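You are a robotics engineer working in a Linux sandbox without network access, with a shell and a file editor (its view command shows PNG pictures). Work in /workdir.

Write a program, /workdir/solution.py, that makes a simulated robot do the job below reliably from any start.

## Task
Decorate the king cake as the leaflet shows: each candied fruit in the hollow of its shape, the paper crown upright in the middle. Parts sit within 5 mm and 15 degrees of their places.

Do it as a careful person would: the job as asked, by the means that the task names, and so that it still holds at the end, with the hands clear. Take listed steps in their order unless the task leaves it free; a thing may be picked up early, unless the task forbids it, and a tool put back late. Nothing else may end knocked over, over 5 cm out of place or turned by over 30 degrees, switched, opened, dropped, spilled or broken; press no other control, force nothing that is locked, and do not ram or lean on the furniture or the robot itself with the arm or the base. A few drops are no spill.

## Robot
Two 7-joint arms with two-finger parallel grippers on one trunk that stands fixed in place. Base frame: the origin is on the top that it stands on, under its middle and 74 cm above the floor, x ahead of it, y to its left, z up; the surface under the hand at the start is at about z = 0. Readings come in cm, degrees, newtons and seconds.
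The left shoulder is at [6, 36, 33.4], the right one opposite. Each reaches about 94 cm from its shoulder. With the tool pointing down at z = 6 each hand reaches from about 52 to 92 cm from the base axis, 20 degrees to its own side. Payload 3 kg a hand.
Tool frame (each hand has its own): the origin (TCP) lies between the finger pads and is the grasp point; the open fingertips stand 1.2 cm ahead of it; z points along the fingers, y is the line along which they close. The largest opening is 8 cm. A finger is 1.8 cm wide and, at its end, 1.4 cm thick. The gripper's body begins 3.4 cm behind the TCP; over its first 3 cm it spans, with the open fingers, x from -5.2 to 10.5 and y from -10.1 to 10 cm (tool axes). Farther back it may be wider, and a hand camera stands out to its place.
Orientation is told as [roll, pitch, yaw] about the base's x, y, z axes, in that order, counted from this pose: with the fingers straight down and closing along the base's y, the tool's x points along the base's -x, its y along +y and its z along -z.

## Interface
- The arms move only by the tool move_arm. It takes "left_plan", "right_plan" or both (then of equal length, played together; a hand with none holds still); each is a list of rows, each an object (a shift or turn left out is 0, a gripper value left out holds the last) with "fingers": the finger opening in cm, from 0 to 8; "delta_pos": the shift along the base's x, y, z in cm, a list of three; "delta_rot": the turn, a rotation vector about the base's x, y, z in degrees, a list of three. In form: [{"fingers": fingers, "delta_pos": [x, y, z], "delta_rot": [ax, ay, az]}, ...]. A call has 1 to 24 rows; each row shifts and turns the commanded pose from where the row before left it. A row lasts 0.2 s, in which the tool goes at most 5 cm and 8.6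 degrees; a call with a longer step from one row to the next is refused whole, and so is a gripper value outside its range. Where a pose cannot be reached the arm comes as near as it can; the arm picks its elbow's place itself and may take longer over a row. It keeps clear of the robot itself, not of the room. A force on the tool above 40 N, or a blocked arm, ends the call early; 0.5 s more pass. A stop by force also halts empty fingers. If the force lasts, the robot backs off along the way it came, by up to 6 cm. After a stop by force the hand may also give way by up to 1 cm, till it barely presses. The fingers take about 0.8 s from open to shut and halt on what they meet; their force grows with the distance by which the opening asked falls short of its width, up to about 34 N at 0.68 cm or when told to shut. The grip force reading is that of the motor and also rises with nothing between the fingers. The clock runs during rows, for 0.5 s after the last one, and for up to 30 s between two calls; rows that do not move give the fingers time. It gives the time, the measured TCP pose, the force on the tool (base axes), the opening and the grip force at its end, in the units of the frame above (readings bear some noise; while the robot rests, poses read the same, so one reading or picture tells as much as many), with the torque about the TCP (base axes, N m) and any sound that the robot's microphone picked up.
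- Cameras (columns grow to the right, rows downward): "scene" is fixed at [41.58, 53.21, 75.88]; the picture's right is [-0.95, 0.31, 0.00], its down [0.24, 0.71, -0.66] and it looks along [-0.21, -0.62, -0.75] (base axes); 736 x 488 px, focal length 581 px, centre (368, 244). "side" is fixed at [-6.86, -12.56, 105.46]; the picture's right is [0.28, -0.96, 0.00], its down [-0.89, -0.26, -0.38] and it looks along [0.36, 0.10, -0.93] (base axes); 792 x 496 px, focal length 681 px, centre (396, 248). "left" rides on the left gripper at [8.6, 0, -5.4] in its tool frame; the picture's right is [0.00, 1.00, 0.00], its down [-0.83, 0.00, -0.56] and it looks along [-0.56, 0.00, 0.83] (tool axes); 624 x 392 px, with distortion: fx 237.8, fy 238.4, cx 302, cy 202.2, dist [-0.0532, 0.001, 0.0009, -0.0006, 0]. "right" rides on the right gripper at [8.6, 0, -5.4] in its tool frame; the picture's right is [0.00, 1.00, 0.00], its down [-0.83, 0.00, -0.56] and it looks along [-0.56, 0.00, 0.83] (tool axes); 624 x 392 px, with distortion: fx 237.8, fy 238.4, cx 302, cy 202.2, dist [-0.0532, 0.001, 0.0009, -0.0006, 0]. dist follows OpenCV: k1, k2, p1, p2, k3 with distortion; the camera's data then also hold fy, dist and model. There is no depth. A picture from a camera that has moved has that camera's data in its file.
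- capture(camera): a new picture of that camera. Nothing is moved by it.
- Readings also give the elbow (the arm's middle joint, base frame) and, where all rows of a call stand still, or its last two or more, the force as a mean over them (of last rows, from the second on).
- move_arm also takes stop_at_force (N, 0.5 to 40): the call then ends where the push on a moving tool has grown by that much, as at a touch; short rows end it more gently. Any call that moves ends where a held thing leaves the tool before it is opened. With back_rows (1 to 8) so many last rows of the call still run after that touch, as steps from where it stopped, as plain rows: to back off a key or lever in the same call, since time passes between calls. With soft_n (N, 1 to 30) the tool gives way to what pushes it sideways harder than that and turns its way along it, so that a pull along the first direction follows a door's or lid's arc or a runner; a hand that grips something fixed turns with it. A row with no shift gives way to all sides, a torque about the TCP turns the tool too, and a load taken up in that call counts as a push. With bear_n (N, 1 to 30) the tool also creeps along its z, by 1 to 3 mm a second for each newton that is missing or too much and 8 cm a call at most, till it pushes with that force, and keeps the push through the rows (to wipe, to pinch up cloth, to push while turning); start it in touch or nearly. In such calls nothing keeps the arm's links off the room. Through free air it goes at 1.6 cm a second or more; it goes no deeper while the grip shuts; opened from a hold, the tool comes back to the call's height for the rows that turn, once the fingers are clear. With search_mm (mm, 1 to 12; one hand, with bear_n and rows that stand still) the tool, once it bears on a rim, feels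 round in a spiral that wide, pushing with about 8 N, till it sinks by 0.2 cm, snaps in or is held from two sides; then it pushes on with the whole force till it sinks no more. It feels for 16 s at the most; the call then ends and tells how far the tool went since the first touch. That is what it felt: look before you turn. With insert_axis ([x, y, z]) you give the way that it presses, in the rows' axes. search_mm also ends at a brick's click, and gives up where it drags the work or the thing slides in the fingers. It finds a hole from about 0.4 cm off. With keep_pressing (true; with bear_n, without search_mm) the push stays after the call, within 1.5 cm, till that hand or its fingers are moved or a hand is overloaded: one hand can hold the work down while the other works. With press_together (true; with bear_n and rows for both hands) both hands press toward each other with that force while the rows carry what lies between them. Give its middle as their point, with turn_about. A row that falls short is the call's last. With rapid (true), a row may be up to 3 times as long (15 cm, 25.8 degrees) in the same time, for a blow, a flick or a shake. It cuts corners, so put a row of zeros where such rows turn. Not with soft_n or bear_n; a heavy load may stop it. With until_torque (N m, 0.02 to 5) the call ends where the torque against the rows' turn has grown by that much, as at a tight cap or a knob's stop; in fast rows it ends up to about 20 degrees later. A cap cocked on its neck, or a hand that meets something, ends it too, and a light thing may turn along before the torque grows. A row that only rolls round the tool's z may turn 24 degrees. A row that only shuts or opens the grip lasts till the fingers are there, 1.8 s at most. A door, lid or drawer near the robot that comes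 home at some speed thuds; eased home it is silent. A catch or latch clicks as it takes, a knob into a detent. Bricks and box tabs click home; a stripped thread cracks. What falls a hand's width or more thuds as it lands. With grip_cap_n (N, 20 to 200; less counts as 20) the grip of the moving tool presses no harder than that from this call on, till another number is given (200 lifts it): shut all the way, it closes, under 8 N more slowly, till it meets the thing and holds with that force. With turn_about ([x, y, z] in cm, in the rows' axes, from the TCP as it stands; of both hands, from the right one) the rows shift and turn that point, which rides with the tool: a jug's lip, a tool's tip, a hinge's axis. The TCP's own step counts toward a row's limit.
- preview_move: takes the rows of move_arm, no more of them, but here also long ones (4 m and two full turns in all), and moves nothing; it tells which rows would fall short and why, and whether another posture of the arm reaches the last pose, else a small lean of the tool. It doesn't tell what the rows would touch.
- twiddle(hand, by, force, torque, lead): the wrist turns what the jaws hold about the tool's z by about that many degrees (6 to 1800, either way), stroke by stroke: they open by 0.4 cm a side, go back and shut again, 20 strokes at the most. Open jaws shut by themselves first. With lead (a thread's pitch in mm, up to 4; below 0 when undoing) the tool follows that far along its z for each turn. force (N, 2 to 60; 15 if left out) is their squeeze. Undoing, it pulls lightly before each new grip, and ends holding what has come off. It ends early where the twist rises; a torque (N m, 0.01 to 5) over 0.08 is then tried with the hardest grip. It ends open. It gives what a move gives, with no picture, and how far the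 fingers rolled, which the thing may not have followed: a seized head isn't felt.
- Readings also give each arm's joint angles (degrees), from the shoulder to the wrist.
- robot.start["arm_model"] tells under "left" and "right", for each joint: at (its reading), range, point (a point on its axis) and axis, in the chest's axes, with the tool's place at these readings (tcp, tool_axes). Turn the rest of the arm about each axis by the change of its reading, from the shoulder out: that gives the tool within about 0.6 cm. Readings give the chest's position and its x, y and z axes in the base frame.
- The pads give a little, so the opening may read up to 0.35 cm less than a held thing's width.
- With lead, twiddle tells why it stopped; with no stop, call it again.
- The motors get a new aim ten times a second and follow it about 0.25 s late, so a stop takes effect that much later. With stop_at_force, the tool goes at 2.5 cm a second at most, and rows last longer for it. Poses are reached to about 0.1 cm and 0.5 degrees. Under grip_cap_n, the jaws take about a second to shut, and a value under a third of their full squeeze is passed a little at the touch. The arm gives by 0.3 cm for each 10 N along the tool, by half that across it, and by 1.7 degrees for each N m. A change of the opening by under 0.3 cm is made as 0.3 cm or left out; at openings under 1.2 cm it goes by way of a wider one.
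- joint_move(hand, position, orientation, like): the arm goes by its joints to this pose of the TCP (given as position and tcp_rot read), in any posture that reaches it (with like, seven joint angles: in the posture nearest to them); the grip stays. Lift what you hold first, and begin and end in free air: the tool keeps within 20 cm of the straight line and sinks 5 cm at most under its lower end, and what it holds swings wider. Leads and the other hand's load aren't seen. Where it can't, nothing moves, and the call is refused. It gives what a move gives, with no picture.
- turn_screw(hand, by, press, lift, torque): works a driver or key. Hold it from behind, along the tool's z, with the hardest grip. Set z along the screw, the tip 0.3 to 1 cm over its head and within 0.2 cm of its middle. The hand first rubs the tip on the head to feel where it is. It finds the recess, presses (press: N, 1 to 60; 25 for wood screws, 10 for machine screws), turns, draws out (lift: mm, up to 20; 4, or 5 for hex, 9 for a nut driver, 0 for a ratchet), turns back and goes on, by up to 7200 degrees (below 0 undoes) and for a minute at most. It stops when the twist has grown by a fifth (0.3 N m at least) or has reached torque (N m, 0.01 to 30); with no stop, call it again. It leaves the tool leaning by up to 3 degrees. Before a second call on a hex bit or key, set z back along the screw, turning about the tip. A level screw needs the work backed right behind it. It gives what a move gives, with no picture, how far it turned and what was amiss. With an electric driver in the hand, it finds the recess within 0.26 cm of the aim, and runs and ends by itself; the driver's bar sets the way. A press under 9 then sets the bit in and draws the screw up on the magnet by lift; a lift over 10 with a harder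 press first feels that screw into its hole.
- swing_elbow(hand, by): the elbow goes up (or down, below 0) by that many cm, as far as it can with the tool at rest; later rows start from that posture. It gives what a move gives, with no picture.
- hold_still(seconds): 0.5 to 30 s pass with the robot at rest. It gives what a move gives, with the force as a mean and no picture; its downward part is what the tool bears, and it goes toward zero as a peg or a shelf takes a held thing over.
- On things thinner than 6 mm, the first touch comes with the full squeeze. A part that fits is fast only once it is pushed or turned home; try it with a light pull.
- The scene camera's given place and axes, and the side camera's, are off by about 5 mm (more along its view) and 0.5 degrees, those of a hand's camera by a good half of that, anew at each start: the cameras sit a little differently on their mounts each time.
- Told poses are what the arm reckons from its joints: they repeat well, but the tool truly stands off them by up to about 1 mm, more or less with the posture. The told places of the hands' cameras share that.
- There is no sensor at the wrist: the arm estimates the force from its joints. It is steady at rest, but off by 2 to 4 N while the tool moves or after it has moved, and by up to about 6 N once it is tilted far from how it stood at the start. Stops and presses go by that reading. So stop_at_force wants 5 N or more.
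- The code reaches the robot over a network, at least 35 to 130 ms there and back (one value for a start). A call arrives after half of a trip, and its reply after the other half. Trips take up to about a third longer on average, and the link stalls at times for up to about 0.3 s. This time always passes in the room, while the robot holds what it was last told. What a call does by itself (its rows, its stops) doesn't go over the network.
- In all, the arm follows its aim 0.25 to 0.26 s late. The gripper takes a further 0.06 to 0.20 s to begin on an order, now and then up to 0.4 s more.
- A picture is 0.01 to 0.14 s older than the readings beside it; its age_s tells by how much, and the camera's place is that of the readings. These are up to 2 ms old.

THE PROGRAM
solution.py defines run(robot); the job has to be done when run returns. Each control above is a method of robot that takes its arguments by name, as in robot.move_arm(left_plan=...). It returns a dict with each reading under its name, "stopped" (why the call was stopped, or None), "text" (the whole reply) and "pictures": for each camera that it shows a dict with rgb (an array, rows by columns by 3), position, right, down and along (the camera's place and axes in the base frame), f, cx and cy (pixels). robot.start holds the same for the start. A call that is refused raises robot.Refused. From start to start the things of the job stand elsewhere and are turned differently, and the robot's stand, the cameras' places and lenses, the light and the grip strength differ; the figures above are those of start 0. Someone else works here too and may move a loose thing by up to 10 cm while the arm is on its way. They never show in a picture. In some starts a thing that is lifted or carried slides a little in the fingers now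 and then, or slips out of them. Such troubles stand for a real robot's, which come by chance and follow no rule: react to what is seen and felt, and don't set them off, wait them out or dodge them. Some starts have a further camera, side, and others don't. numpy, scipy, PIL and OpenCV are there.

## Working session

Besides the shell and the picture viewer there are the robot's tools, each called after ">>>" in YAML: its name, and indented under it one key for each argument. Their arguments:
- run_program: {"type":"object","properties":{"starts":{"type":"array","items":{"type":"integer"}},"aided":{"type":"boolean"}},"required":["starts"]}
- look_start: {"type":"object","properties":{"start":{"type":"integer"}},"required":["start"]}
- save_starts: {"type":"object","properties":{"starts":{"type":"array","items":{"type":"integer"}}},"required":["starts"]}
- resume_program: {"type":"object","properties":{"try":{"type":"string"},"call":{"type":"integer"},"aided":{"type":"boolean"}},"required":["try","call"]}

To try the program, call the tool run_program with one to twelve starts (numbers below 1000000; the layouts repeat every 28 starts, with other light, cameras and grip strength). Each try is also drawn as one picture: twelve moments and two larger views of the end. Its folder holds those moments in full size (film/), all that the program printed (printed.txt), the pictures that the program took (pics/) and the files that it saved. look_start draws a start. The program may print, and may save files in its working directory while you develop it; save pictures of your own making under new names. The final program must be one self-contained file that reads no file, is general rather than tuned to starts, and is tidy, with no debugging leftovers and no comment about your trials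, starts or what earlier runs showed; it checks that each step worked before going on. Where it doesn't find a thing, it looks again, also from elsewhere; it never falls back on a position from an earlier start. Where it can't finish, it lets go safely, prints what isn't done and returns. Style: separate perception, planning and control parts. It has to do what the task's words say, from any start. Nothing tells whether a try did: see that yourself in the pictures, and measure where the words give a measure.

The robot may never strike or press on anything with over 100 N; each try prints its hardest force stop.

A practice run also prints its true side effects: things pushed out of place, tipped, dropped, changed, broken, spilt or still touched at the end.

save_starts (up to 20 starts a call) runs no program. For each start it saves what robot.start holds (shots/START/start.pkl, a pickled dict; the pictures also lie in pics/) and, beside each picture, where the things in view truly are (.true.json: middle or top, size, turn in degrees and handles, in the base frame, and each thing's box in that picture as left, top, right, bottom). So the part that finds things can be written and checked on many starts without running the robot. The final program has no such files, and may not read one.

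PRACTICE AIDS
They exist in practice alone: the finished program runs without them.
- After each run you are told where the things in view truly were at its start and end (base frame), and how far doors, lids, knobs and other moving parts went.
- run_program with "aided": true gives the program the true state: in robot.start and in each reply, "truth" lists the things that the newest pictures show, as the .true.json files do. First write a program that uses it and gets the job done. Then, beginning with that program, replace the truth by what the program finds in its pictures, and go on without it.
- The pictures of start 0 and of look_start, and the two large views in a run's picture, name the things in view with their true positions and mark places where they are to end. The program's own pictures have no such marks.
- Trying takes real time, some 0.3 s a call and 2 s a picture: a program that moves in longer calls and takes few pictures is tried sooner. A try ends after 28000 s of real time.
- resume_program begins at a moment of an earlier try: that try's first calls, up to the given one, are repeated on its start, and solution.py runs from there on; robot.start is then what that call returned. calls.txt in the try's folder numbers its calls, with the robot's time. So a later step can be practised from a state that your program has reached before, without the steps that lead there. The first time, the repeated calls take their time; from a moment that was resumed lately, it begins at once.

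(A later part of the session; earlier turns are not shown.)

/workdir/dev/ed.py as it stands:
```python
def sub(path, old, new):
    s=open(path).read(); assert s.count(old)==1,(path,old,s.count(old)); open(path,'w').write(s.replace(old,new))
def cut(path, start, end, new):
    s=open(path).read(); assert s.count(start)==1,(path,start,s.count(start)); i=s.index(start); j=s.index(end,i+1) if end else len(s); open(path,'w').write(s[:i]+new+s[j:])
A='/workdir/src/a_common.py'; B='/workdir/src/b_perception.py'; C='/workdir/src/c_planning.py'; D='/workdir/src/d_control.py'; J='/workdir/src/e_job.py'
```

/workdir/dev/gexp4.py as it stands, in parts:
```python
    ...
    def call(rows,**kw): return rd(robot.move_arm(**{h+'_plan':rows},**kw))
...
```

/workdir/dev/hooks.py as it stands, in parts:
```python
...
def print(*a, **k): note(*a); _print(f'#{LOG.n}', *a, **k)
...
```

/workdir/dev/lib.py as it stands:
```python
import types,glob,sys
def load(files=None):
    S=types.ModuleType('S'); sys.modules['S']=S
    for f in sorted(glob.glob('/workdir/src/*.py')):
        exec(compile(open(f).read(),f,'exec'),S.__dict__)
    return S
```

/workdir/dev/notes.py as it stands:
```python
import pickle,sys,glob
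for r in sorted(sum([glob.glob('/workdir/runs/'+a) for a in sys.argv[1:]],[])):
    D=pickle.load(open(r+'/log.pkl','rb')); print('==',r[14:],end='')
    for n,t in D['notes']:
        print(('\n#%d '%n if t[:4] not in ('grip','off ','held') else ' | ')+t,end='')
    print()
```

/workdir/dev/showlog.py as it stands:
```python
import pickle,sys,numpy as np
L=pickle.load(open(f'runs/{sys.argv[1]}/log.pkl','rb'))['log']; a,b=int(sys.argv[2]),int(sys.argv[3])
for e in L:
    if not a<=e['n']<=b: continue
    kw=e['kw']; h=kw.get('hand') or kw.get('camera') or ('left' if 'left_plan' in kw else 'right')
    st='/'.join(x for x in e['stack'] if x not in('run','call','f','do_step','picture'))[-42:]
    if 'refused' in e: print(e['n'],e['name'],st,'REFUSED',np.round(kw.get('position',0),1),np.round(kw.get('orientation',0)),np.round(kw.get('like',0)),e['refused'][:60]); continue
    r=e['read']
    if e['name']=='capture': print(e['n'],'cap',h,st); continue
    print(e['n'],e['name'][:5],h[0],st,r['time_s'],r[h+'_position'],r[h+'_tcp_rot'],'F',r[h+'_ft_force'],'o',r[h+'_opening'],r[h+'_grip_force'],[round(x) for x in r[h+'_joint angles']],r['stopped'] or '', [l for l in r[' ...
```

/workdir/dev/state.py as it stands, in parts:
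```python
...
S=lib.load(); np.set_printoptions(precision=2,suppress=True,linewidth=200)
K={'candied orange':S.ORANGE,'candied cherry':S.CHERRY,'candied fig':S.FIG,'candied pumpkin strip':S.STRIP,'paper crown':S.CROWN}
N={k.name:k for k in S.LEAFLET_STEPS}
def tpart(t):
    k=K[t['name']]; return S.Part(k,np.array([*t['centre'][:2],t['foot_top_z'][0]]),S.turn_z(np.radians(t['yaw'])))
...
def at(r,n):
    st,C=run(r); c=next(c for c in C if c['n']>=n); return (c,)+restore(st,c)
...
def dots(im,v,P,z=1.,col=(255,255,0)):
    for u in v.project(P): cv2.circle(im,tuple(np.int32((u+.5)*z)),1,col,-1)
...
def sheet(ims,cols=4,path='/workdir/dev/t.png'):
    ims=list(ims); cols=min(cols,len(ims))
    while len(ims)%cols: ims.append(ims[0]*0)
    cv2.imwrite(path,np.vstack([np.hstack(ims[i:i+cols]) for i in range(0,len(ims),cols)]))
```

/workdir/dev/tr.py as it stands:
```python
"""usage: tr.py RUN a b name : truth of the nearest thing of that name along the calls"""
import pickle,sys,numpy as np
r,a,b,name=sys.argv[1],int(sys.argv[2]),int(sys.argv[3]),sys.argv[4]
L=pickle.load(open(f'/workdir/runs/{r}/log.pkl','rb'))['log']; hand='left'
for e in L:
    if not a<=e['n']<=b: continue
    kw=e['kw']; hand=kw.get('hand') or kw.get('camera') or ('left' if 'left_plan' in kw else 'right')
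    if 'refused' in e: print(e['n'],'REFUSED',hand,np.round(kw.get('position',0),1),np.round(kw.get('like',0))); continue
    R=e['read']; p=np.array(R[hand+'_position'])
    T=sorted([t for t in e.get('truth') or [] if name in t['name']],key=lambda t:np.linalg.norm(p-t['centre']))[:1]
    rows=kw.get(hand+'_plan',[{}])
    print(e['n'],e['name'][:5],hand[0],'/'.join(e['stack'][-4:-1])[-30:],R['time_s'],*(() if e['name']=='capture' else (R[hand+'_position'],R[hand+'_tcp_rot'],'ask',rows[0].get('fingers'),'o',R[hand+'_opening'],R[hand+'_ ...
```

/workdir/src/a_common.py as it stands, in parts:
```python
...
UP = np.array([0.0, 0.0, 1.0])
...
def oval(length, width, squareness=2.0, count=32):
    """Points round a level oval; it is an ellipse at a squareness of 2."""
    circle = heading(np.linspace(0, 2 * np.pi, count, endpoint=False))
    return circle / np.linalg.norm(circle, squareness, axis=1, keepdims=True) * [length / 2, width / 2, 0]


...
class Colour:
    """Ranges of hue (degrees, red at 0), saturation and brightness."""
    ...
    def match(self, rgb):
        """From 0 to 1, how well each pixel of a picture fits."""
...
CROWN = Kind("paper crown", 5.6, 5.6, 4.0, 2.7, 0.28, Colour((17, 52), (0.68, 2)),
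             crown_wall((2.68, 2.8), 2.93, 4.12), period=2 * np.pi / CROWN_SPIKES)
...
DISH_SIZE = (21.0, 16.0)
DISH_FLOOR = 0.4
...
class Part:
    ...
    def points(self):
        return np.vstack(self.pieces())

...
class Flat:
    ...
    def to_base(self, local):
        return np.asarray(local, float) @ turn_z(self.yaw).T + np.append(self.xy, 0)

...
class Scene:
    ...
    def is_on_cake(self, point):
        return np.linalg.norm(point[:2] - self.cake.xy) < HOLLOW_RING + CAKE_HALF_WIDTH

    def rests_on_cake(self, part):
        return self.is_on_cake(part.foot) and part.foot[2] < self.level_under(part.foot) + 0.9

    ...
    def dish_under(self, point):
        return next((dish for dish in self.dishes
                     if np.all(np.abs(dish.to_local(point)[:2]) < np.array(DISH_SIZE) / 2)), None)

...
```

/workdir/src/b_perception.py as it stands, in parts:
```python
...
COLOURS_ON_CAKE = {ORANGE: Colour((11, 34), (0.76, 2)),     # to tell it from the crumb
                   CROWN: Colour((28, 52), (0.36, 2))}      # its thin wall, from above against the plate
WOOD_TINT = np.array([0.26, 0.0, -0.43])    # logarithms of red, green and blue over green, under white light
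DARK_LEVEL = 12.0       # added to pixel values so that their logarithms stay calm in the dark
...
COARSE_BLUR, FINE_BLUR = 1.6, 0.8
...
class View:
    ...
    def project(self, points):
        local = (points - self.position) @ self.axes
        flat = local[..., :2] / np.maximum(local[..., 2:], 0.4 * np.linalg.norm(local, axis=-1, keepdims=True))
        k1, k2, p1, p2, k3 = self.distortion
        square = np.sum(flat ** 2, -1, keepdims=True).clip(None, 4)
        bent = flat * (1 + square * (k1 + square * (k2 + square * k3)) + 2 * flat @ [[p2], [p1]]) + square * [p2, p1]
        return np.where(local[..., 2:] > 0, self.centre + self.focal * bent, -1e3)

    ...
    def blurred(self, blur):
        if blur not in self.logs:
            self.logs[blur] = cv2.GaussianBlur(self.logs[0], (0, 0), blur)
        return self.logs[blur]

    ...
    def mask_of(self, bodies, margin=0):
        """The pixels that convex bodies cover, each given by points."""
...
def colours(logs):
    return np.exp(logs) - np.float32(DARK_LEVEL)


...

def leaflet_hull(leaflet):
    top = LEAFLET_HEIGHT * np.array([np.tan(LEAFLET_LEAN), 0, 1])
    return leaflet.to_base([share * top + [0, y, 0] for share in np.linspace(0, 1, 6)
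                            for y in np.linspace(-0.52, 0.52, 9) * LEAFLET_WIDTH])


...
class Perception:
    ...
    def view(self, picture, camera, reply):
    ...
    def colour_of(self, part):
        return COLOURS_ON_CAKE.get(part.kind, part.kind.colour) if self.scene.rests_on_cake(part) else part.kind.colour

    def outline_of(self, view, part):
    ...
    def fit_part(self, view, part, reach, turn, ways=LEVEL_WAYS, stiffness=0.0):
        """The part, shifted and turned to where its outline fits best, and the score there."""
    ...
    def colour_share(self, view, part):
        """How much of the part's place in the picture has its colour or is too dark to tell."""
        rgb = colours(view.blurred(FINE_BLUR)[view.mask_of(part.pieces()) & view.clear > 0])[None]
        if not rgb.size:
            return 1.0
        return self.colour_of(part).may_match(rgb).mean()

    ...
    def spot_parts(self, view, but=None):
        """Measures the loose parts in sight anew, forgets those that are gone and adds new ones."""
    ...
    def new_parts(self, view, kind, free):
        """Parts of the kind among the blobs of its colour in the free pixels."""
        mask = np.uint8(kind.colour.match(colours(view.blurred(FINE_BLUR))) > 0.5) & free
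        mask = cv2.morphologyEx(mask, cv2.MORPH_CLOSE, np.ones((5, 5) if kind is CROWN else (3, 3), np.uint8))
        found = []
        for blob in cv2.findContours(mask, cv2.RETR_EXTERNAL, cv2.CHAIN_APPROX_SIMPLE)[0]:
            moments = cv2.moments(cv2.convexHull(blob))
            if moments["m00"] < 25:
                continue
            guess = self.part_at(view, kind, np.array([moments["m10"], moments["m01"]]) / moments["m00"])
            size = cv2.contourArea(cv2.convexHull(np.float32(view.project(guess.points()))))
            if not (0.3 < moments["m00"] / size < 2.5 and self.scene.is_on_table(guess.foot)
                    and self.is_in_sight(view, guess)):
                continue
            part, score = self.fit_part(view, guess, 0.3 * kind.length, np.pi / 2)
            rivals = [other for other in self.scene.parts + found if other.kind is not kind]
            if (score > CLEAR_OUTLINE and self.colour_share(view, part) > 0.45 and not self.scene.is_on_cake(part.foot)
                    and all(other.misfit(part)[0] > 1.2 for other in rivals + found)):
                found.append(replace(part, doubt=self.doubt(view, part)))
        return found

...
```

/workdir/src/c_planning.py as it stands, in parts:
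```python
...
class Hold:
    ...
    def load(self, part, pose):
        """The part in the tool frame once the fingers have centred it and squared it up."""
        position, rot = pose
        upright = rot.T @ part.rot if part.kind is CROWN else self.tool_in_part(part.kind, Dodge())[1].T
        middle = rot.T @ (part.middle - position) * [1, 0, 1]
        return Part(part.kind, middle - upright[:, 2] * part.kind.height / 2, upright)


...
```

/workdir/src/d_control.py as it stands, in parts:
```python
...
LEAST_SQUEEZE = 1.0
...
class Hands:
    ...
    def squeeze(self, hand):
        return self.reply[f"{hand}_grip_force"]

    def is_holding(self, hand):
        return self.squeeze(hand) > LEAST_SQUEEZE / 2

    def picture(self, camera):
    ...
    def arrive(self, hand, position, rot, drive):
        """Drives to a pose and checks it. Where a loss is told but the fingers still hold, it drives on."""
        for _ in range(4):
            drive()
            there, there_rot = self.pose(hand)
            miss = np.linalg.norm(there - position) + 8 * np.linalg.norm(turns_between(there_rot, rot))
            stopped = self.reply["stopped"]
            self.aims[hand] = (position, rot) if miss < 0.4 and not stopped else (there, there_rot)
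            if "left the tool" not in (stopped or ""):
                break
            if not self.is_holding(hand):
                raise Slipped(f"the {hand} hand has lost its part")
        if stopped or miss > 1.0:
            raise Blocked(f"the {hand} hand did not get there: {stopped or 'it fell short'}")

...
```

```bash
cd /workdir; python3 dev/showlog.py 032_start74 318 352 | cut -c1-220
```

```text
318 joint r out/pick_up/travel/swing/joint_move/arrive 471.3 [24.43, -39.61, 12.84] [0.1, 42.1, 21.7] F [2.5, -0.7, -0.5] o 6.91 0.1 [-13, -12, 15, 168, -12, 64, -12]  
319 cap right decorate/carry_out/pick_up/sight/look
320 move_ r corate/carry_out/pick_up/move/arrive/drive 473.2 [24.58, -39.54, 5.77] [0.1, 42.2, 20.0] F [0.6, -0.4, -1.3] o 6.91 0.0 [-15, 7, 14, 165, -21, 50, -2]  
321 cap right decorate/carry_out/pick_up/sight/look
322 move_ r corate/carry_out/pick_up/move/arrive/drive 475.0 [24.53, -39.43, 4.06] [0.0, 42.1, 21.3] F [0.6, 0.0, 0.4] o 6.91 0.0 [-15, 11, 12, 164, -24, 47, 0]  
323 cap right decorate/carry_out/pick_up/look
324 move_ r /carry_out/pick_up/grip_gently/set_fingers 476.1 [24.53, -39.43, 4.07] [0.0, 42.1, 21.4] F [0.5, -0.1, 0.4] o 5.39 1.5 [-15, 11, 13, 164, -24, 47, 0]  
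325 move_ r corate/carry_out/pick_up/move/arrive/drive 477.8 [24.5, -39.42, 12.82] [0.1, 42.0, 21.4] F [1.0, -0.6, 0.1] o 5.39 1.2 [-13, -11, 15, 168, -12, 64, -11]  
326 cap right decorate/carry_out/pick_up/look
327 joint r er/set_down/travel/swing/joint_move/arrive 480.0 [41.81, -5.91, 12.48] [-1.3, 26.1, -0.9] F [0.9, 0.1, 0.7] o 5.39 1.6 [14, 18, 22, 128, 9, 58, 30]  
328 joint r er/set_down/travel/swing/joint_move/arrive 481.9 [28.9, 31.83, 12.75] [-0.4, 41.9, -30.0] F [1.0, -0.5, 0.4] o 5.39 1.1 [44, 48, 25, 88, 30, 51, 71]  
329 cap right e/carry_out/deliver/set_down/aim_load/look
330 move_ r rry_out/deliver/set_down/move/arrive/drive 483.9 [29.01, 31.79, 5.67] [-0.1, 42.1, -30.1] F [1.1, 0.1, -0.4] o 5.39 1.8 [44, 56, 25, 85, 30, 47, 67]  
331 cap right e/carry_out/deliver/set_down/aim_load/look
332 move_ r rry_out/deliver/set_down/move/arrive/drive 485.4 [28.98, 31.76, 4.46] [-0.1, 42.1, -30.1] F [2.3, 0.0, -0.9] o 5.36 1.2 [45, 57, 25, 84, 30, 46, 67]  
333 move_ r ate/carry_out/deliver/set_down/set_fingers 486.4 [28.99, 31.76, 4.47] [-0.1, 42.0, -30.1] F [2.4, 0.1, -0.8] o 5.86 0.1 [45, 57, 25, 84, 30, 46, 67]  
334 move_ r rry_out/deliver/set_down/move/arrive/drive 488.4 [28.99, 31.79, 13.8] [-0.1, 42.0, -30.2] F [1.6, 0.3, 0.0] o 5.86 0.1 [43, 47, 26, 88, 31, 51, 71]  
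335 cap right decorate/carry_out/deliver/set_down/look
336 joint r k_from/park/travel/swing/joint_move/arrive 491.4 [53.81, 0.45, 30.64] [3.3, 24.8, -53.7] F [0.9, -0.8, 1.1] o 5.86 0.1 [5, 11, 28, 112, 23, 59, 74]  
337 joint r k_from/park/travel/swing/joint_move/arrive 493.4 [50.02, -35.97, 36.01] [0.1, 0.3, -90.0] F [-0.6, -0.9, 1.7] o 5.86 0.0 [-35, -24, 32, 135, 14, 66, 79]  
338 joint l t/look_from/travel/swing/joint_move/arrive 496.2 [32.87, 31.86, 11.93] [-0.2, 23.4, -0.3] F [2.9, 2.1, 0.1] o 2.67 0.1 [6, -8, 2, 163, 4, 48, 4]  
339 cap left er/set_down/examine/look_at/look_from/look
340 joint l t/look_from/travel/swing/joint_move/arrive 498.5 [32.2, 31.93, 17.88] [-0.3, 23.3, -0.2] F [0.9, 0.0, 0.6] o 2.67 0.0 [8, -20, -1, 163, 3, 60, 5]  
341 cap left e/search/look_round/look_at/look_from/look
342 joint l t/look_from/travel/swing/joint_move/arrive 500.6 [43.42, 27.17, 17.51] [-0.2, 23.5, -0.2] F [0.3, 1.1, -0.9] o 2.67 0.0 [10, 0, 1, 142, 5, 61, 8]  
343 cap left e/search/look_round/look_at/look_from/look
344 joint l t/look_from/travel/swing/joint_move/arrive 503.8 [43.44, 49.87, 17.48] [-0.2, 23.3, -0.2] F [0.4, -0.4, 0.2] o 2.67 0.0 [-5, 2, -13, 140, -7, 61, -13]  
345 cap left e/search/look_round/look_at/look_from/look
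346 move_ l decorate/carry_out/pick_up/set_fingers 508.4 [43.48, 49.97, 17.49] [-0.2, 23.3, -0.2] F [0.9, -0.4, 0.3] o 6.91 0.1 [-5, 2, -13, 140, -7, 61, -13]  
347 joint l out/pick_up/travel/swing/joint_move/arrive 510.2 [28.89, 31.75, 12.77] [0.0, 30.2, -14.9] F [1.4, 2.3, 0.3] o 6.91 0.0 [10, -11, 2, 165, -2, 56, -2]  
348 cap left decorate/carry_out/pick_up/sight/look
349 joint l t/look_from/travel/swing/joint_move/arrive 511.6 [32.27, 31.72, 17.91] [-0.2, 23.3, -0.1] F [1.4, 0.8, 0.7] o 6.91 0.0 [7, -20, 0, 163, 4, 60, 5]  
350 cap left up/sight/look_round/look_at/look_from/look
351 cap left e/search/look_round/look_at/look_from/look
352 joint l t/look_from/travel/swing/joint_move/arrive 515.0 [43.39, 27.25, 17.6] [-0.1, 23.3, -0.3] F [1.4, 1.4, 0.5] o 6.91 0.0 [9, 0, 2, 142, 5, 61, 8]  
```

```bash
cd /workdir/dev; cat > /tmp/cr.py <<'EOF'
from state import *
r='032_start74'
ims=[]
for n in (329,331,335,339,341,343,345,348,350):
    c,sc,E,v=at(r,n)
    t=[t for t in c['truth'] if t['name']=='paper crown']
    if not t: continue
    p=tpart(t[0])
    row=[]
    for name,col in (('std',S.CROWN.colour),('cake',S.COLOURS_ON_CAKE[S.CROWN]),('l2',S.Colour((17,52),(0.3,2))),('l3',S.Colour((24,56),(0.25,2)))):
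        E.colour_of=lambda part,col=col: col
        g=replace(p,foot=p.foot+[0.3,-0.2,0])
        q,s=E.fit_part(v,g,0.8,0.4)
        row.append(f"{name} s{s:.2f} e{np.linalg.norm(q.foot-p.foot):.2f} sh{E.colour_share(v,p):.2f}")
    print(n,row)
    im=np.clip(S.colours(v.logs[0]),0,255).astype(np.uint8)[:,:,::-1].copy()
    u=v.project(p.middle); ims.append(cv2.getRectSubPix(im,(300,300),tuple(map(float,np.clip(u,0,[623,391])))))
sheet(ims,5)
EOF
OMP_NUM_THREADS=1 PYTHONPATH=.:$PYTHONPATH python3 /tmp/cr.py
```

```text
329 ['std s0.10 e0.27 sh0.40', 'cake s0.47 e0.11 sh0.88', 'l2 s0.51 e0.11 sh0.92', 'l3 s0.52 e0.11 sh0.94']
331 ['std s0.13 e0.19 sh0.62', 'cake s0.52 e0.08 sh0.93', 'l2 s0.54 e0.08 sh0.95', 'l3 s0.55 e0.08 sh0.97']
335 ['std s0.03 e0.22 sh0.03', 'cake s0.29 e0.09 sh0.72', 'l2 s0.36 e0.09 sh0.80', 'l3 s0.40 e0.09 sh0.87']
339 ['std s0.02 e0.05 sh0.03', 'cake s0.52 e0.05 sh0.95', 'l2 s0.52 e0.05 sh0.99', 'l3 s0.52 e0.05 sh1.00']
341 ['std s0.00 e0.43 sh0.00', 'cake s0.33 e0.07 sh0.72', 'l2 s0.41 e0.07 sh0.84', 'l3 s0.46 e0.07 sh0.92']
343 ['std s0.16 e0.05 sh0.51', 'cake s0.51 e0.10 sh0.95', 'l2 s0.52 e0.10 sh0.97', 'l3 s0.52 e0.10 sh0.98']
345 ['std s0.37 e0.17 sh0.80', 'cake s0.59 e0.14 sh0.98', 'l2 s0.59 e0.14 sh0.99', 'l3 s0.59 e0.14 sh0.99']
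348 ['std s0.14 e0.11 sh0.42', 'cake s0.49 e0.10 sh0.93', 'l2 s0.50 e0.08 sh0.97', 'l3 s0.50 e0.08 sh0.99']
350 ['std s0.00 e1.39 sh0.00', 'cake s0.33 e0.07 sh0.71', 'l2 s0.43 e0.07 sh0.84', 'l3 s0.45 e0.07 sh0.91']
```

View /workdir/dev/t.png

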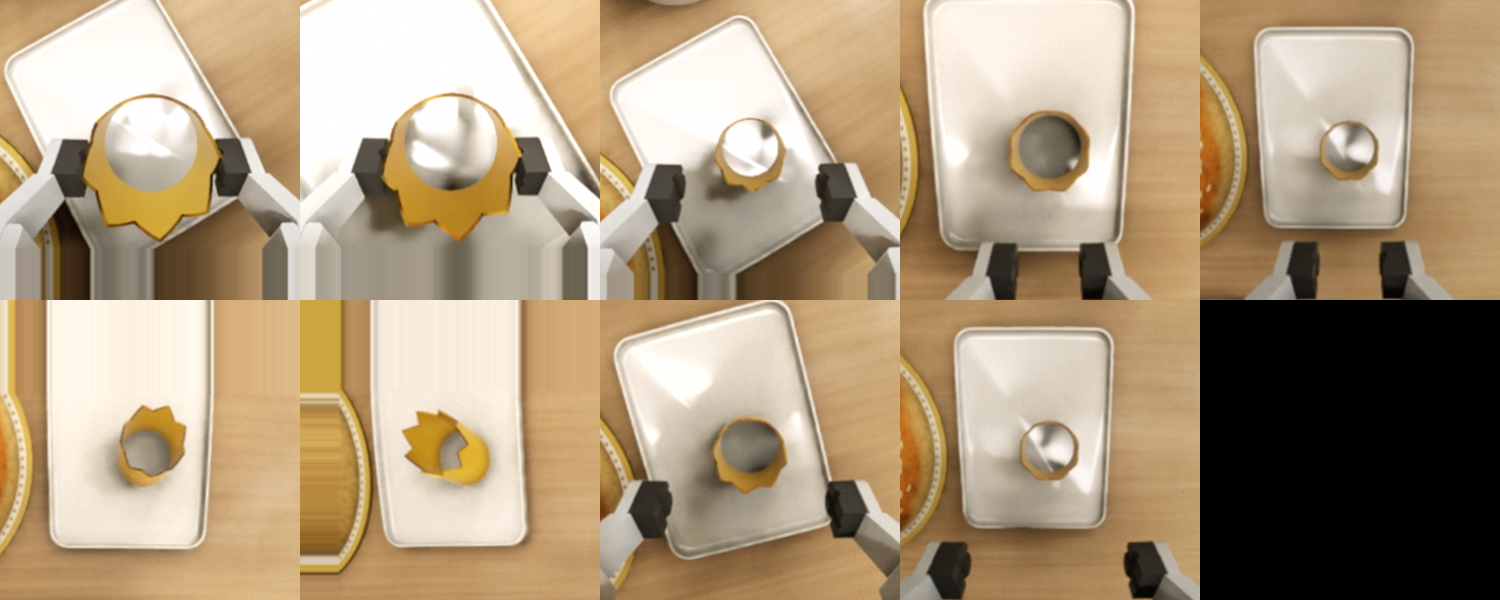

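```bash
cd /workdir; python3 dev/showlog.py 032_start69 206 226 | cut -c1-200; cd dev; python3 tr.py 032_start69 206 226 cherry | cut -c1-200; cd ..; python3 dev/showlog.py 032_start74 222 240 | cut -c1-260
```

```text
206 joint r out/pick_up/travel/swing/joint_move/arrive 269.0 [25.9, -47.61, 10.65] [0.1, 30.2, -30.0] F [1.2, 1.8, 0.3] o 3.38 0.0 [-29, -7, -2, 166, 0, 51, 0]  
207 cap right decorate/carry_out/pick_up/sight/look
208 move_ r corate/carry_out/pick_up/move/arrive/drive 270.9 [25.99, -47.63, 5.03] [0.1, 30.2, -29.8] F [-1.0, 1.1, 1.2] o 3.38 0.0 [-28, 6, -2, 164, 0, 40, 0]  
209 cap right decorate/carry_out/pick_up/sight/look
210 move_ r corate/carry_out/pick_up/move/arrive/drive 273.5 [25.92, -47.65, 2.2] [0.1, 30.2, -29.8] F [-0.9, 2.2, 1.9] o 3.38 0.0 [-28, 13, -2, 163, 1, 34, -1]  
211 cap right decorate/carry_out/pick_up/look
212 move_ r /carry_out/pick_up/grip_gently/set_fingers 274.6 [25.93, -47.66, 2.21] [0.1, 30.2, -29.8] F [-0.8, 2.2, 2.3] o 1.95 8.4 [-28, 13, -2, 163, 1, 34, -1]  
213 move_ r corate/carry_out/pick_up/move/arrive/drive 276.2 [25.95, -47.66, 10.64] [0.1, 30.2, -29.8] F [0.1, 3.0, 0.1] o 2.1 0.3 [-28, -7, -2, 166, 0, 51, 0]  
214 cap right decorate/carry_out/pick_up/look
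215 move_ r decorate/recover/rise/move/arrive/drive 277.1 [26.0, -47.67, 12.69] [0.1, 30.1, -29.8] F [1.0, 1.2, -0.3] o 1.93 7.6 [-28, -12, -2, 166, -1, 56, 0]  
216 joint r t/look_from/travel/swing/joint_move/arrive 278.2 [28.92, -49.31, 17.59] [0.1, 23.3, -29.8] F [0.5, 2.4, -0.3] o 1.93 7.8 [-28, -20, -2, 163, -1, 60, 0]  
217 cap right e/search/look_round/look_at/look_from/look
218 joint r t/look_from/travel/swing/joint_move/arrive 280.2 [43.51, -43.44, 17.58] [-0.1, 23.8, 0.1] F [-0.4, 2.0, 0.6] o 1.93 7.1 [-16, 0, 7, 142, -4, 62, -7]  
219 cap right e/search/look_round/look_at/look_from/look
220 joint r t/look_from/travel/swing/joint_move/arrive 283.3 [14.04, -64.84, 17.86] [0.2, 8.5, -90.0] F [0.7, 0.6, 0.9] o 1.93 7.6 [-74, -24, -1, 168, 3, 45, 13]  
221 cap right e/search/look_round/look_at/look_from/look
222 joint r t/look_from/travel/swing/joint_move/arrive 285.4 [13.78, -59.2, 11.4] [-13.9, 25.1, -49.5] F [2.5, 2.8, 1.3] o 1.93 7.3 [-52, -11, -10, 169, -29, 48, 9]  
223 joint r t/look_from/travel/swing/joint_move/arrive 287.8 [41.7, -62.94, 17.57] [-0.1, 23.6, 59.9] F [-1.6, 0.4, -0.2] o 1.91 7.3 [-32, 0, 0, 146, -38, 40, -61]  
224 cap right e/search/look_round/look_at/look_from/look
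225 joint r t/look_from/travel/swing/joint_move/arrive 293.0 [15.7, -17.94, 17.54] [0.1, 23.7, 59.9] F [0.7, 0.1, 0.5] o 1.91 7.7 [103, -45, -51, 171, -31, 71, 28]  
226 cap right e/search/look_round/look_at/look_from/look
206 joint r swing/joint_move/arrive 269.0 [25.9, -47.61, 10.65] [0.1, 30.2, -30.0] ask None o 3.38 0.0  [([25.9, -47.5, 1.4], -35.0, 0)]
207 captu r pick_up/sight/look 269.0 [([25.9, -47.5, 1.4], -35.0, 0)]
208 move_ r move/arrive/drive 270.9 [25.99, -47.63, 5.03] [0.1, 30.2, -29.8] ask None o 3.38 0.0  [([25.9, -47.5, 1.4], -35.0, 0)]
209 captu r pick_up/sight/look 270.9 [([25.9, -47.5, 1.4], -35.0, 0)]
210 move_ r move/arrive/drive 273.5 [25.92, -47.65, 2.2] [0.1, 30.2, -29.8] ask None o 3.38 0.0  [([25.9, -47.5, 1.4], -35.0, 0)]
211 captu r carry_out/pick_up/look 273.5 [([25.9, -47.5, 1.4], -35.0, 0)]
212 move_ r f/grip_gently/set_fingers 274.6 [25.93, -47.66, 2.21] [0.1, 30.2, -29.8] ask 1.74 o 1.95 8.4  [([25.8, -47.5, 1.4], -35.0, 0)]
213 move_ r move/arrive/drive 276.2 [25.95, -47.66, 10.64] [0.1, 30.2, -29.8] ask None o 2.1 0.3  [([25.8, -47.5, 9.8], -35.0, 0)]
214 captu r carry_out/pick_up/look 276.2 [([25.8, -47.5, 9.8], -35.0, 0)]
215 move_ r move/arrive/drive 277.1 [26.0, -47.67, 12.69] [0.1, 30.1, -29.8] ask None o 1.93 7.6  [([25.8, -47.5, 11.8], -41.0, 1)]
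216 joint r swing/joint_move/arrive 278.2 [28.92, -49.31, 17.59] [0.1, 23.3, -29.8] ask None o 1.93 7.8  [([28.8, -49.2, 16.7], -41.0, 7)]
217 captu r look_at/look_from/look 278.2 [([28.8, -49.2, 16.7], -41.0, 7)]
218 joint r swing/joint_move/arrive 280.2 [43.51, -43.44, 17.58] [-0.1, 23.8, 0.1] ask None o 1.93 7.1  [([43.4, -43.4, 16.7], -12.0, 7)]
219 captu r look_at/look_from/look 280.2 [([43.4, -43.4, 16.7], -12.0, 7)]
220 joint r swing/joint_move/arrive 283.3 [14.04, -64.84, 17.86] [0.2, 8.5, -90.0] ask None o 1.93 7.6  [([14.1, -64.9, 17.0], -103.0, 22)]
221 captu r look_at/look_from/look 283.3 [([14.1, -64.9, 16.9], -102.0, 22)]
222 joint r swing/joint_move/arrive 285.4 [13.78, -59.2, 11.4] [-13.9, 25.1, -49.5] ask None o 1.93 7.3  [([13.6, -59.2, 10.5], -54.0, 13)]
223 joint r swing/joint_move/arrive 287.8 [41.7, -62.94, 17.57] [-0.1, 23.6, 59.9] ask None o 1.91 7.3  [([41.7, -63.0, 16.6], 48.0, 8)]
224 captu r look_at/look_from/look 287.8 [([41.7, -63.0, 16.6], 48.0, 8)]
225 joint r swing/joint_move/arrive 293.0 [15.7, -17.94, 17.54] [0.1, 23.7, 59.9] ask None o 1.91 7.7  [([15.6, -18.0, 16.6], 48.0, 8)]
226 captu r look_at/look_from/look 293.0 [([15.6, -18.0, 16.6], 48.0, 8)]
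222 joint l travel/swing/swing/swing/joint_move/arrive 344.8 [35.94, 5.31, 10.06] [17.0, 12.5, -150.3] F [0.9, 1.0, -0.2] o 2.6 7.3 [78, 14, -42, 150, -86, -4, -27]  
223 joint l travel/swing/swing/swing/joint_move/arrive 346.1 [38.74, -0.03, 12.01] [23.1, 9.1, -129.3] F [0.2, 0.1, -0.2] o 2.6 7.6 [78, 14, -36, 145, -66, 2, -21]  
224 joint l er/set_down/travel/swing/joint_move/arrive 349.0 [33.77, -18.02, 10.63] [-0.1, -10.1, -44.9] F [2.1, 1.9, -0.6] o 2.6 7.4 [66, 27, -3, 122, -4, 22, 22]  
225 cap left e/carry_out/deliver/set_down/aim_load/look
226 move_ l rry_out/deliver/set_down/move/arrive/drive 350.9 [33.77, -18.08, 3.4] [-0.1, -10.2, -45.0] F [1.3, 0.2, -1.1] o 2.6 7.6 [66, 36, -3, 119, -5, 15, 23]  
227 cap left e/carry_out/deliver/set_down/aim_load/look
228 move_ l rry_out/deliver/set_down/move/arrive/drive 352.8 [33.76, -18.07, 2.17] [-0.1, -10.1, -45.0] F [1.5, 3.1, 0.3] o 2.6 7.2 [66, 38, -3, 119, -5, 14, 23] stopped in row 2 (left hand): the force on the tool changed by as much as was asked; the commanded
229 move_ l e/carry_out/deliver/rise/move/arrive/drive 354.4 [33.68, -17.98, 12.62] [-0.1, -10.0, -45.0] F [1.0, 0.4, 0.0] o 2.6 7.7 [66, 24, -2, 122, -5, 24, 23]  
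230 cap left decorate/carry_out/deliver/look
231 joint l er/set_down/travel/swing/joint_move/arrive 356.1 [33.77, -18.0, 10.63] [0.0, -10.0, -59.8] F [0.5, 0.1, -1.6] o 2.6 7.3 [62, 26, 0, 122, -2, 21, 5]  
232 cap left e/carry_out/deliver/set_down/aim_load/look
233 move_ l rry_out/deliver/set_down/move/arrive/drive 358.1 [33.73, -18.08, 3.43] [0.0, -10.0, -59.7] F [1.3, 1.1, 1.3] o 2.6 7.4 [62, 36, 0, 120, -3, 14, 5]  
234 cap left e/carry_out/deliver/set_down/aim_load/look
235 move_ l rry_out/deliver/set_down/move/arrive/drive 359.6 [33.75, -18.04, 2.2] [0.1, -10.0, -59.8] F [0.7, 1.3, 0.3] o 2.6 7.2 [63, 38, 0, 119, -3, 13, 5]  
236 move_ l ate/carry_out/deliver/set_down/set_fingers 360.6 [33.75, -18.03, 2.2] [0.1, -10.0, -60.3] F [1.2, 0.8, 0.2] o 3.41 0.1 [62, 38, 0, 119, -3, 13, 5]  
237 move_ l rry_out/deliver/set_down/move/arrive/drive 362.6 [33.69, -18.04, 11.57] [0.0, -10.0, -60.2] F [1.9, 0.9, 0.8] o 3.41 0.0 [61, 25, 1, 122, -3, 22, 5]  
238 cap left decorate/carry_out/deliver/set_down/look
239 joint l ick_up/park/travel/swing/joint_move/arrive 365.6 [44.78, 6.84, 23.15] [-2.6, -7.3, -12.3] F [1.7, 0.4, 1.5] o 3.41 0.0 [41, -5, -4, 144, -2, 34, 26]  
240 joint l ick_up/park/travel/swing/joint_move/arrive 368.6 [33.58, 59.18, 36.03] [0.1, 0.2, 129.9] F [2.0, 1.3, -0.8] o 3.41 0.0 [-40, -35, 0, 148, 0, 67, 90]  
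```

```bash
cd /workdir/dev; python3 - <<'EOF'
from ed import *
sub(B,'''WOOD_TINT =''','''PALE_GOLD = Colour((24, 56), (0.27, 2))                     # the crown where it mirrors a dish
WOOD_TINT =''')
sub(B,'''        return COLOURS_ON_CAKE.get(part.kind, part.kind.colour) if self.scene.rests_on_cake(part) else part.kind.colour
''','''        if self.scene.rests_on_cake(part):
            return COLOURS_ON_CAKE.get(part.kind, part.kind.colour)
        return PALE_GOLD if part.kind is CROWN and self.scene.dish_under(part.foot) else part.kind.colour
''')
sub(B,'''        mask = np.uint8(kind.colour.match(colours(view.blurred(FINE_BLUR))) > 0.5) & free
        mask = cv2.morphologyEx(mask, cv2.MORPH_CLOSE, np.ones((5, 5) if kind is CROWN else (3, 3), np.uint8))
''','''        rgb = colours(view.blurred(FINE_BLUR))
        mask = kind.colour.match(rgb) > 0.5
        if kind is CROWN:
            mask = mask | (PALE_GOLD.match(rgb) > 0.5) & view.mask_of(map(dish_floor, self.scene.dishes))
        mask = cv2.morphologyEx(mask & free, cv2.MORPH_CLOSE, np.ones((5, 5) if kind is CROWN else (3, 3), np.uint8))
''')
sub(B,'''def leaflet_hull(leaflet):''','''def dish_floor(dish):
    return dish.to_base(oval(DISH_SIZE[0] - 2, DISH_SIZE[1] - 2, 8) + DISH_FLOOR * UP)


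def leaflet_hull(leaflet):''')
sub(D,'''        return self.squeeze(hand) > LEAST_SQUEEZE / 2
''','''        """Whether the fingers squeeze something. A weak reading is confirmed by a second one at rest."""
        if self.squeeze(hand) <= LEAST_SQUEEZE / 2:
            self.call("hold_still", seconds=0.7)
        return self.squeeze(hand) > LEAST_SQUEEZE / 2
''')
sub(D,'''        if stopped or miss > 1.0:
''','''        if miss > (0.4 if stopped else 1.0):
''')
EOF
cat > /tmp/cr2.py <<'EOF'
from state import *
r='032_start74'
for n in (335,339,341,343,345,348,350):
    c,sc,E,v=at(r,n)
    t=[t for t in c['truth'] if t['name']=='paper crown']
    p=tpart(t[0]); sc.parts[:]=[q for q in sc.parts if q.kind is not S.CROWN]
    n0=len(sc.parts); E.spot_parts(v)
    print(n,[(q.kind.name,np.round(q.foot-p.foot,2)) for q in sc.parts[n0:]])
EOF
OMP_NUM_THREADS=1 PYTHONPATH=.:$PYTHONPATH python3 /tmp/cr2.py; grep -n "cake is not" ../runs/032_*/printed.txt
```

```text
335 [('paper crown', array([ 0.06, -0.02, -0.  ]))]
339 [('paper crown', array([-0.02, -0.06, -0.  ]))]
341 [('orange', array([ 0.28, 32.76, -0.4 ])), ('paper crown', array([-0.05, -0.06, -0.  ]))]
343 [('paper crown', array([-0.07, -0.04, -0.  ]))]
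345 [('paper crown', array([ 0.01, -0.17, -0.  ]))]
348 [('orange', array([ 0.02, 30.7 , -0.4 ])), ('paper crown', array([ 0.07, -0.01, -0.  ]))]
350 [('paper crown', array([-0.07, -0.13, -0.  ]))]
../runs/032_start69/printed.txt:1:#85 Trying again: the cake is not where it was.
../runs/032_start70/printed.txt:2:#96 Trying again: the cake is not where it was.
../runs/032_start71/printed.txt:1:#69 Trying again: the cake is not where it was.
../runs/032_start71/printed.txt:2:#282 Trying again: the cake is not where it was.
../runs/032_start72/printed.txt:1:#106 Trying again: the cake is not where it was.
../runs/032_start72/printed.txt:3:#166 Trying again: the cake is not where it was.
```

```bash
cd /workdir/dev; cat > /tmp/cr3.py <<'EOF'
from state import *
r='032_start74'
ims=[]
for n in (341,348):
    c,sc,E,v=at(r,n)
    print(sc.left_edge, sc.cake.xy, [d.xy for d in sc.dishes], [(p.kind.name,p.foot) for p in sc.parts if not sc.is_on_cake(p.foot)])
    print([(t['name'],t['centre']) for t in c['truth'] if 'candied' not in t['name']])
    im=np.clip(S.colours(v.logs[0]),0,255).astype(np.uint8)[:,:,::-1].copy()
    n0=len(sc.parts); E.spot_parts(v)
    for p in sc.parts:
        if not sc.is_on_cake(p.foot): dots(im,v,p.points()[::6])
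    ims.append(im)
sheet(ims,2)
EOF
OMP_NUM_THREADS=1 PYTHONPATH=.:$PYTHONPATH python3 /tmp/cr3.py; python3 notes.py 032_start74 | cut -c1-200 | tail -32
```

```text
67.0 [28.74  6.93] [array([ 32.04, -18.97]), array([27.24, 30.43])] [('orange', array([20.43, 59.41,  0.  ])), ('orange', array([30.65, 61.73,  0.  ])), ('orange', array([29.45, 62.56,  0.  ]))]
[('paper crown', [28.7, 31.9, 2.4]), ('fruit dish', [27.2, 30.3, 0.6]), ('king cake', [28.7, 7.0, 2.8]), ('cinnamon shaker', [29.7, 60.5, 4.1])]
67.0 [28.74  6.93] [array([ 32.04, -18.97]), array([27.24, 30.43])] [('orange', array([20.46, 59.4 ,  0.  ])), ('orange', array([30.27, 60.92,  0.  ])), ('orange', array([28.98, 64.66,  0.  ])), ('orange', array([28.86, 59.49,  0.  ])), ('paper crown', array([28.77, 31.78,  0.4 ]))]
[('paper crown', [28.7, 31.9, 2.4]), ('fruit dish', [27.2, 30.3, 0.6]), ('king cake', [28.7, 7.0, 2.8]), ('cinnamon shaker', [29.7, 60.5, 4.1])]
#382 paper  l+30 c11 [28.82 31.78]
#386 Trying again: the paper crown is not where it was.
#391 paper  l+30 c11 [28.78 31.76]
#395 Trying again: the paper crown is not where it was.
#400 paper  l+30 c11 [28.79 31.78]
#404 Trying again: the paper crown is not where it was.
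#409 paper  l+30 c11 [28.76 31.78]
#413 Trying again: the paper crown is not where it was.
#418 paper  l+30 c11 [28.77 31.76]
#422 Trying again: the paper crown is not where it was.
#430 paper  l+30 c11 [28.74 31.78]
#434 Trying again: the paper crown is not where it was.
#439 paper  l+30 c11 [28.79 31.77]
#443 Trying again: the paper crown is not where it was.
#448 paper  l+30 c11 [28.71 31.75]
#452 Trying again: the paper crown is not where it was.
#457 paper  l+30 c11 [28.71 31.76]
#461 Trying again: the paper crown is not where it was.
#466 paper  l+30 c11 [28.68 31.78]
#470 Trying again: the paper crown is not where it was.
#475 paper  l+30 c11 [28.77 31.78]
#479 Trying again: the paper crown is not where it was.
#484 paper  l+30 c11 [28.74 31.77]
#488 Trying again: the paper crown is not where it was.
#493 paper  l+30 c11 [28.77 31.78]
#497 Trying again: the paper crown is not where it was.
#502 paper  l+30 c11 [28.68 31.76]
#506 Trying again: the paper crown is not where it was.
#511 paper  l+30 c11 [28.68 31.77]
#515 Trying again: the paper crown is not where it was.
#518 Not done: 1 x paper crown.
#518 pics 216 cpu 205 sim 746.1
```

View /workdir/dev/t.png

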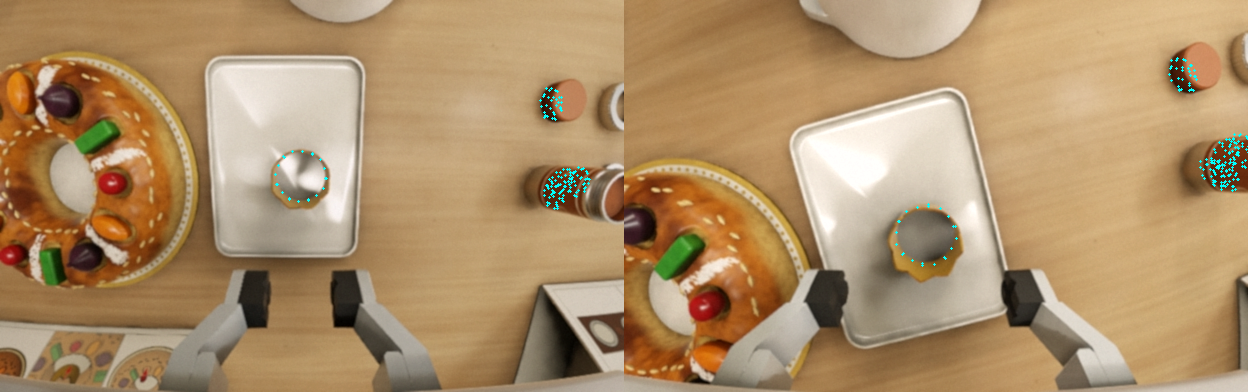

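```bash
cd /workdir/dev; cat > /tmp/le.py <<'EOF'
import pickle,glob,numpy as np
np.set_printoptions(precision=1,suppress=True,linewidth=200)
for r in sorted(glob.glob('/workdir/runs/0[23]*')):
    try: D=pickle.load(open(r+'/log.pkl','rb'))
    except Exception: continue
    if 'end' not in D or len(D['log'])<100: continue
    things={}; ph=set()
    for e in D['log']:
        for t in e.get('truth') or []:
            if not any(w in t['name'] for w in('candied','crown','king','fruit dish')): things.setdefault(t['name'],[]).append(t['centre'][:2])
        for n,f,R,d in e.get('scene',{}).get('parts',[]):
            if f[1]>D['end']['cake'][0][1]+40: ph.add((n,round(f[0]/3)*3,round(f[1]/3)*3))
    print(r[14:],'cake',D['end']['cake'][0],'left',D['end']['edges'][2],{k:(v[0],v[-1]) if np.abs(np.subtract(v[0],v[-1])).max()>.5 else v[0] for k,v in things.items()},ph)
EOF
python3 /tmp/le.py
```

```text
021_start59 cake [33.7  1.9] left 47.0 {'leaflet': [61.4, -7.6], 'cinnamon shaker': [34.7, 55.5], 'brown cap': [25.2, 56.0], 'screw ring': [25.2, 64.5], 'silver sieve': [34.2, 65.0]} set()
021_start65 cake [ 33.7 -38. ] left 17.0 {'cinnamon shaker': [34.7, 15.5], 'leaflet': ([60.4, -33.7], [57.1, 39.0]), 'shaker caddy': [29.2, 39.0], 'sugar shaker': [34.7, 62.5], 'gold sieve': [25.2, 53.0], 'silver sieve': [34.2, 25.0], 'brown cap': [25.2, 16.0]} {('orange', 36, 15), ('orange', 24, 15)}
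021_start67 cake [ 33.8 -38. ] left 17.0 {'leaflet': [57.1, 39.0], 'shaker caddy': [29.2, 39.0], 'sugar shaker': [34.7, 62.5], 'handle holder': [29.7, 71.0], 'cinnamon shaker': [34.7, 15.5], 'silver sieve': [34.2, 25.0], 'brown cap': [25.2, 16.0]} {('orange', 36, 15), ('orange', 24, 15)}
021_start75 cake [28.8  7. ] left 60.0 {'leaflet': ([57.4, 6.3], [52.0, 84.0]), 'cinnamon shaker': [29.7, 60.5], 'brown cap': [20.2, 61.0], 'silver sieve': [29.2, 70.0]} {('orange', 21, 60)}
021_start77 cake [ 33.8 -48. ] left 6.0 {'cinnamon shaker': [34.7, 5.5], 'sugar shaker': [34.7, 52.5], 'handle holder': [29.7, 61.0], 'gold sieve': [25.2, 43.0], 'leaflet': [57.1, 29.0], 'shaker caddy': [29.2, 29.0], 'brown cap': [25.2, 6.0], 'silver sieve': [34.2, 15.0]} {('orange', 24, 6), ('orange', 27, 6)}
021_start79 cake [28.8 -3.1] left 49.0 {'leaflet': ([57.4, 5.8], [52.1, 74.0]), 'cinnamon shaker': [29.7, 50.5], 'silver sieve': [29.2, 60.0], 'brown cap': [20.2, 51.0]} set()
029_start57 cake [33.7 -8. ] left 43.0 {'leaflet': ([59.0, -12.0], [57.0, 69.0]), 'cinnamon shaker': [34.7, 45.5], 'silver sieve': [34.2, 55.0], 'brown cap': [25.2, 46.0], 'screw ring': [25.2, 54.5]} set()
029_start58 cake [33.7  7. ] left 52.0 {'leaflet': [61.7, 8.6], 'cinnamon shaker': [34.7, 60.5], 'silver sieve': [34.2, 70.0], 'brown cap': [25.2, 61.0]} set()
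029_start60 cake [33.7  2. ] left 55.0 {'leaflet': ([62.2, 3.0], [57.1, 79.0]), 'cinnamon shaker': [34.7, 55.5], 'silver sieve': [34.2, 65.0], 'brown cap': [25.2, 56.0]} {('orange', 27, 54)}
029_start61 cake [33.7  2. ] left 47.0 {'leaflet': [61.5, -2.2], 'cinnamon shaker': [34.7, 55.5], 'silver sieve': [34.2, 65.0], 'brown cap': [25.2, 56.0]} set()
029_start62 cake [33.7  6.9] left 58.0 {'leaflet': [61.6, 5.5], 'cinnamon shaker': [34.7, 60.5], 'brown cap': [25.2, 61.0], 'silver sieve': [34.2, 70.0]} set()
029_start63 cake [33.7  2. ] left 50.0 {'leaflet': ([59.8, 6.5], [57.0, 79.0]), 'cinnamon shaker': [34.7, 55.5], 'silver sieve': [34.2, 65.0], 'brown cap': [25.2, 56.0], 'screw ring': [25.2, 64.5]} set()
029_start64 cake [33.7  2. ] left 55.0 {'leaflet': ([61.5, 4.6], [57.0, 79.0]), 'cinnamon shaker': [34.7, 55.5], 'silver sieve': [34.2, 65.0], 'brown cap': [25.2, 56.0]} {('orange', 24, 54)}
029_start66 cake [33.7  2. ] left 54.0 {'leaflet': ([61.8, 1.2], [57.1, 79.0]), 'cinnamon shaker': [34.7, 55.5], 'silver sieve': [34.2, 65.0], 'brown cap': [25.2, 56.0]} set()
032_start103 cake [28.7  6.9] left 61.0 {'leaflet': ([57.4, 6.3], [52.0, 84.0]), 'cinnamon shaker': [29.7, 60.5], 'silver sieve': [29.2, 70.0], 'brown cap': [20.2, 61.0]} {('orange', 21, 60)}
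032_start56 cake [33.7 -8. ] left 39.0 {'leaflet': ([61.4, -4.1], [57.0, 69.0]), 'cinnamon shaker': [34.7, 45.5], 'silver sieve': [34.2, 55.0], 'brown cap': [25.2, 46.0]} set()
032_start68 cake [33.7  2. ] left 62.0 {'leaflet': ([62.7, 2.5], [57.0, 79.0]), 'brown cap': [25.2, 56.0], 'cinnamon shaker': [34.7, 55.5], 'silver sieve': [34.2, 65.0]} {('orange', 24, 54)}
032_start69 cake [ 33.8 -18. ] left 34.0 {'leaflet': ([60.5, -22.5], [57.0, 59.0]), 'silver sieve': [34.2, 45.0], 'shaker caddy': [29.2, 59.0], 'cinnamon shaker': [34.7, 35.5], 'brown cap': [25.2, 36.0]} set()
032_start70 cake [33.7  2. ] left 50.0 {'leaflet': [61.4, 0.4], 'cinnamon shaker': [34.7, 55.5], 'silver sieve': [34.2, 65.0], 'brown cap': [25.2, 56.0]} set()
032_start71 cake [33.8  2. ] left 54.0 {'leaflet': ([59.7, -0.3], [57.1, 79.0]), 'cinnamon shaker': [34.7, 55.5], 'silver sieve': [34.2, 65.0], 'brown cap': [25.2, 56.0]} set()
032_start72 cake [33.7  2. ] left 62.0 {'leaflet': [60.0, 3.6], 'cinnamon shaker': [34.7, 55.5], 'silver sieve': [34.2, 65.0], 'brown cap': [25.2, 56.0], 'screw ring': [25.2, 64.5]} {('paper crown', 36, 57), ('orange', 24, 54), ('orange', 27, 54)}
032_start73 cake [33.7 -3. ] left 49.0 {'leaflet': ([62.0, 1.5], [57.0, 74.0]), 'cinnamon shaker': [34.7, 50.5], 'silver sieve': [34.2, 60.0], 'brown cap': [25.2, 51.0], 'screw ring': [25.2, 59.5]} {('orange', 33, 36)}
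032_start74 cake [28.7  6.9] left 67.0 {'leaflet': [57.8, -0.4], 'cinnamon shaker': [29.7, 60.5], 'silver sieve': [29.2, 70.0], 'brown cap': [20.2, 61.0]} {('orange', 33, 66), ('orange', 30, 63), ('orange', 30, 60), ('orange', 30, 66), ('orange', 33, 63), ('orange', 27, 63), ('orange', 21, 60)}
032_start76 cake [ 33.7 -38.1] left 14.0 {'leaflet': ([60.8, -44.3], [57.1, 39.0]), 'sugar shaker': [34.7, 62.5], 'gold sieve': [25.2, 53.0], 'cinnamon shaker': [34.7, 15.5], 'silver sieve': [34.2, 25.0], 'brown cap': [25.2, 16.0]} set()
032_start78 cake [33.7  1.9] left 55.0 {'leaflet': ([61.0, 3.3], [57.1, 79.0]), 'cinnamon shaker': [34.7, 55.5], 'silver sieve': [34.2, 65.0], 'brown cap': [25.2, 56.0]} {('orange', 24, 54)}
032_start87 cake [33.7  2. ] left 54.0 {'leaflet': ([61.4, -7.6], [57.1, 79.0]), 'cinnamon shaker': [34.7, 55.5], 'silver sieve': [34.2, 65.0], 'brown cap': [25.2, 56.0]} set()
```

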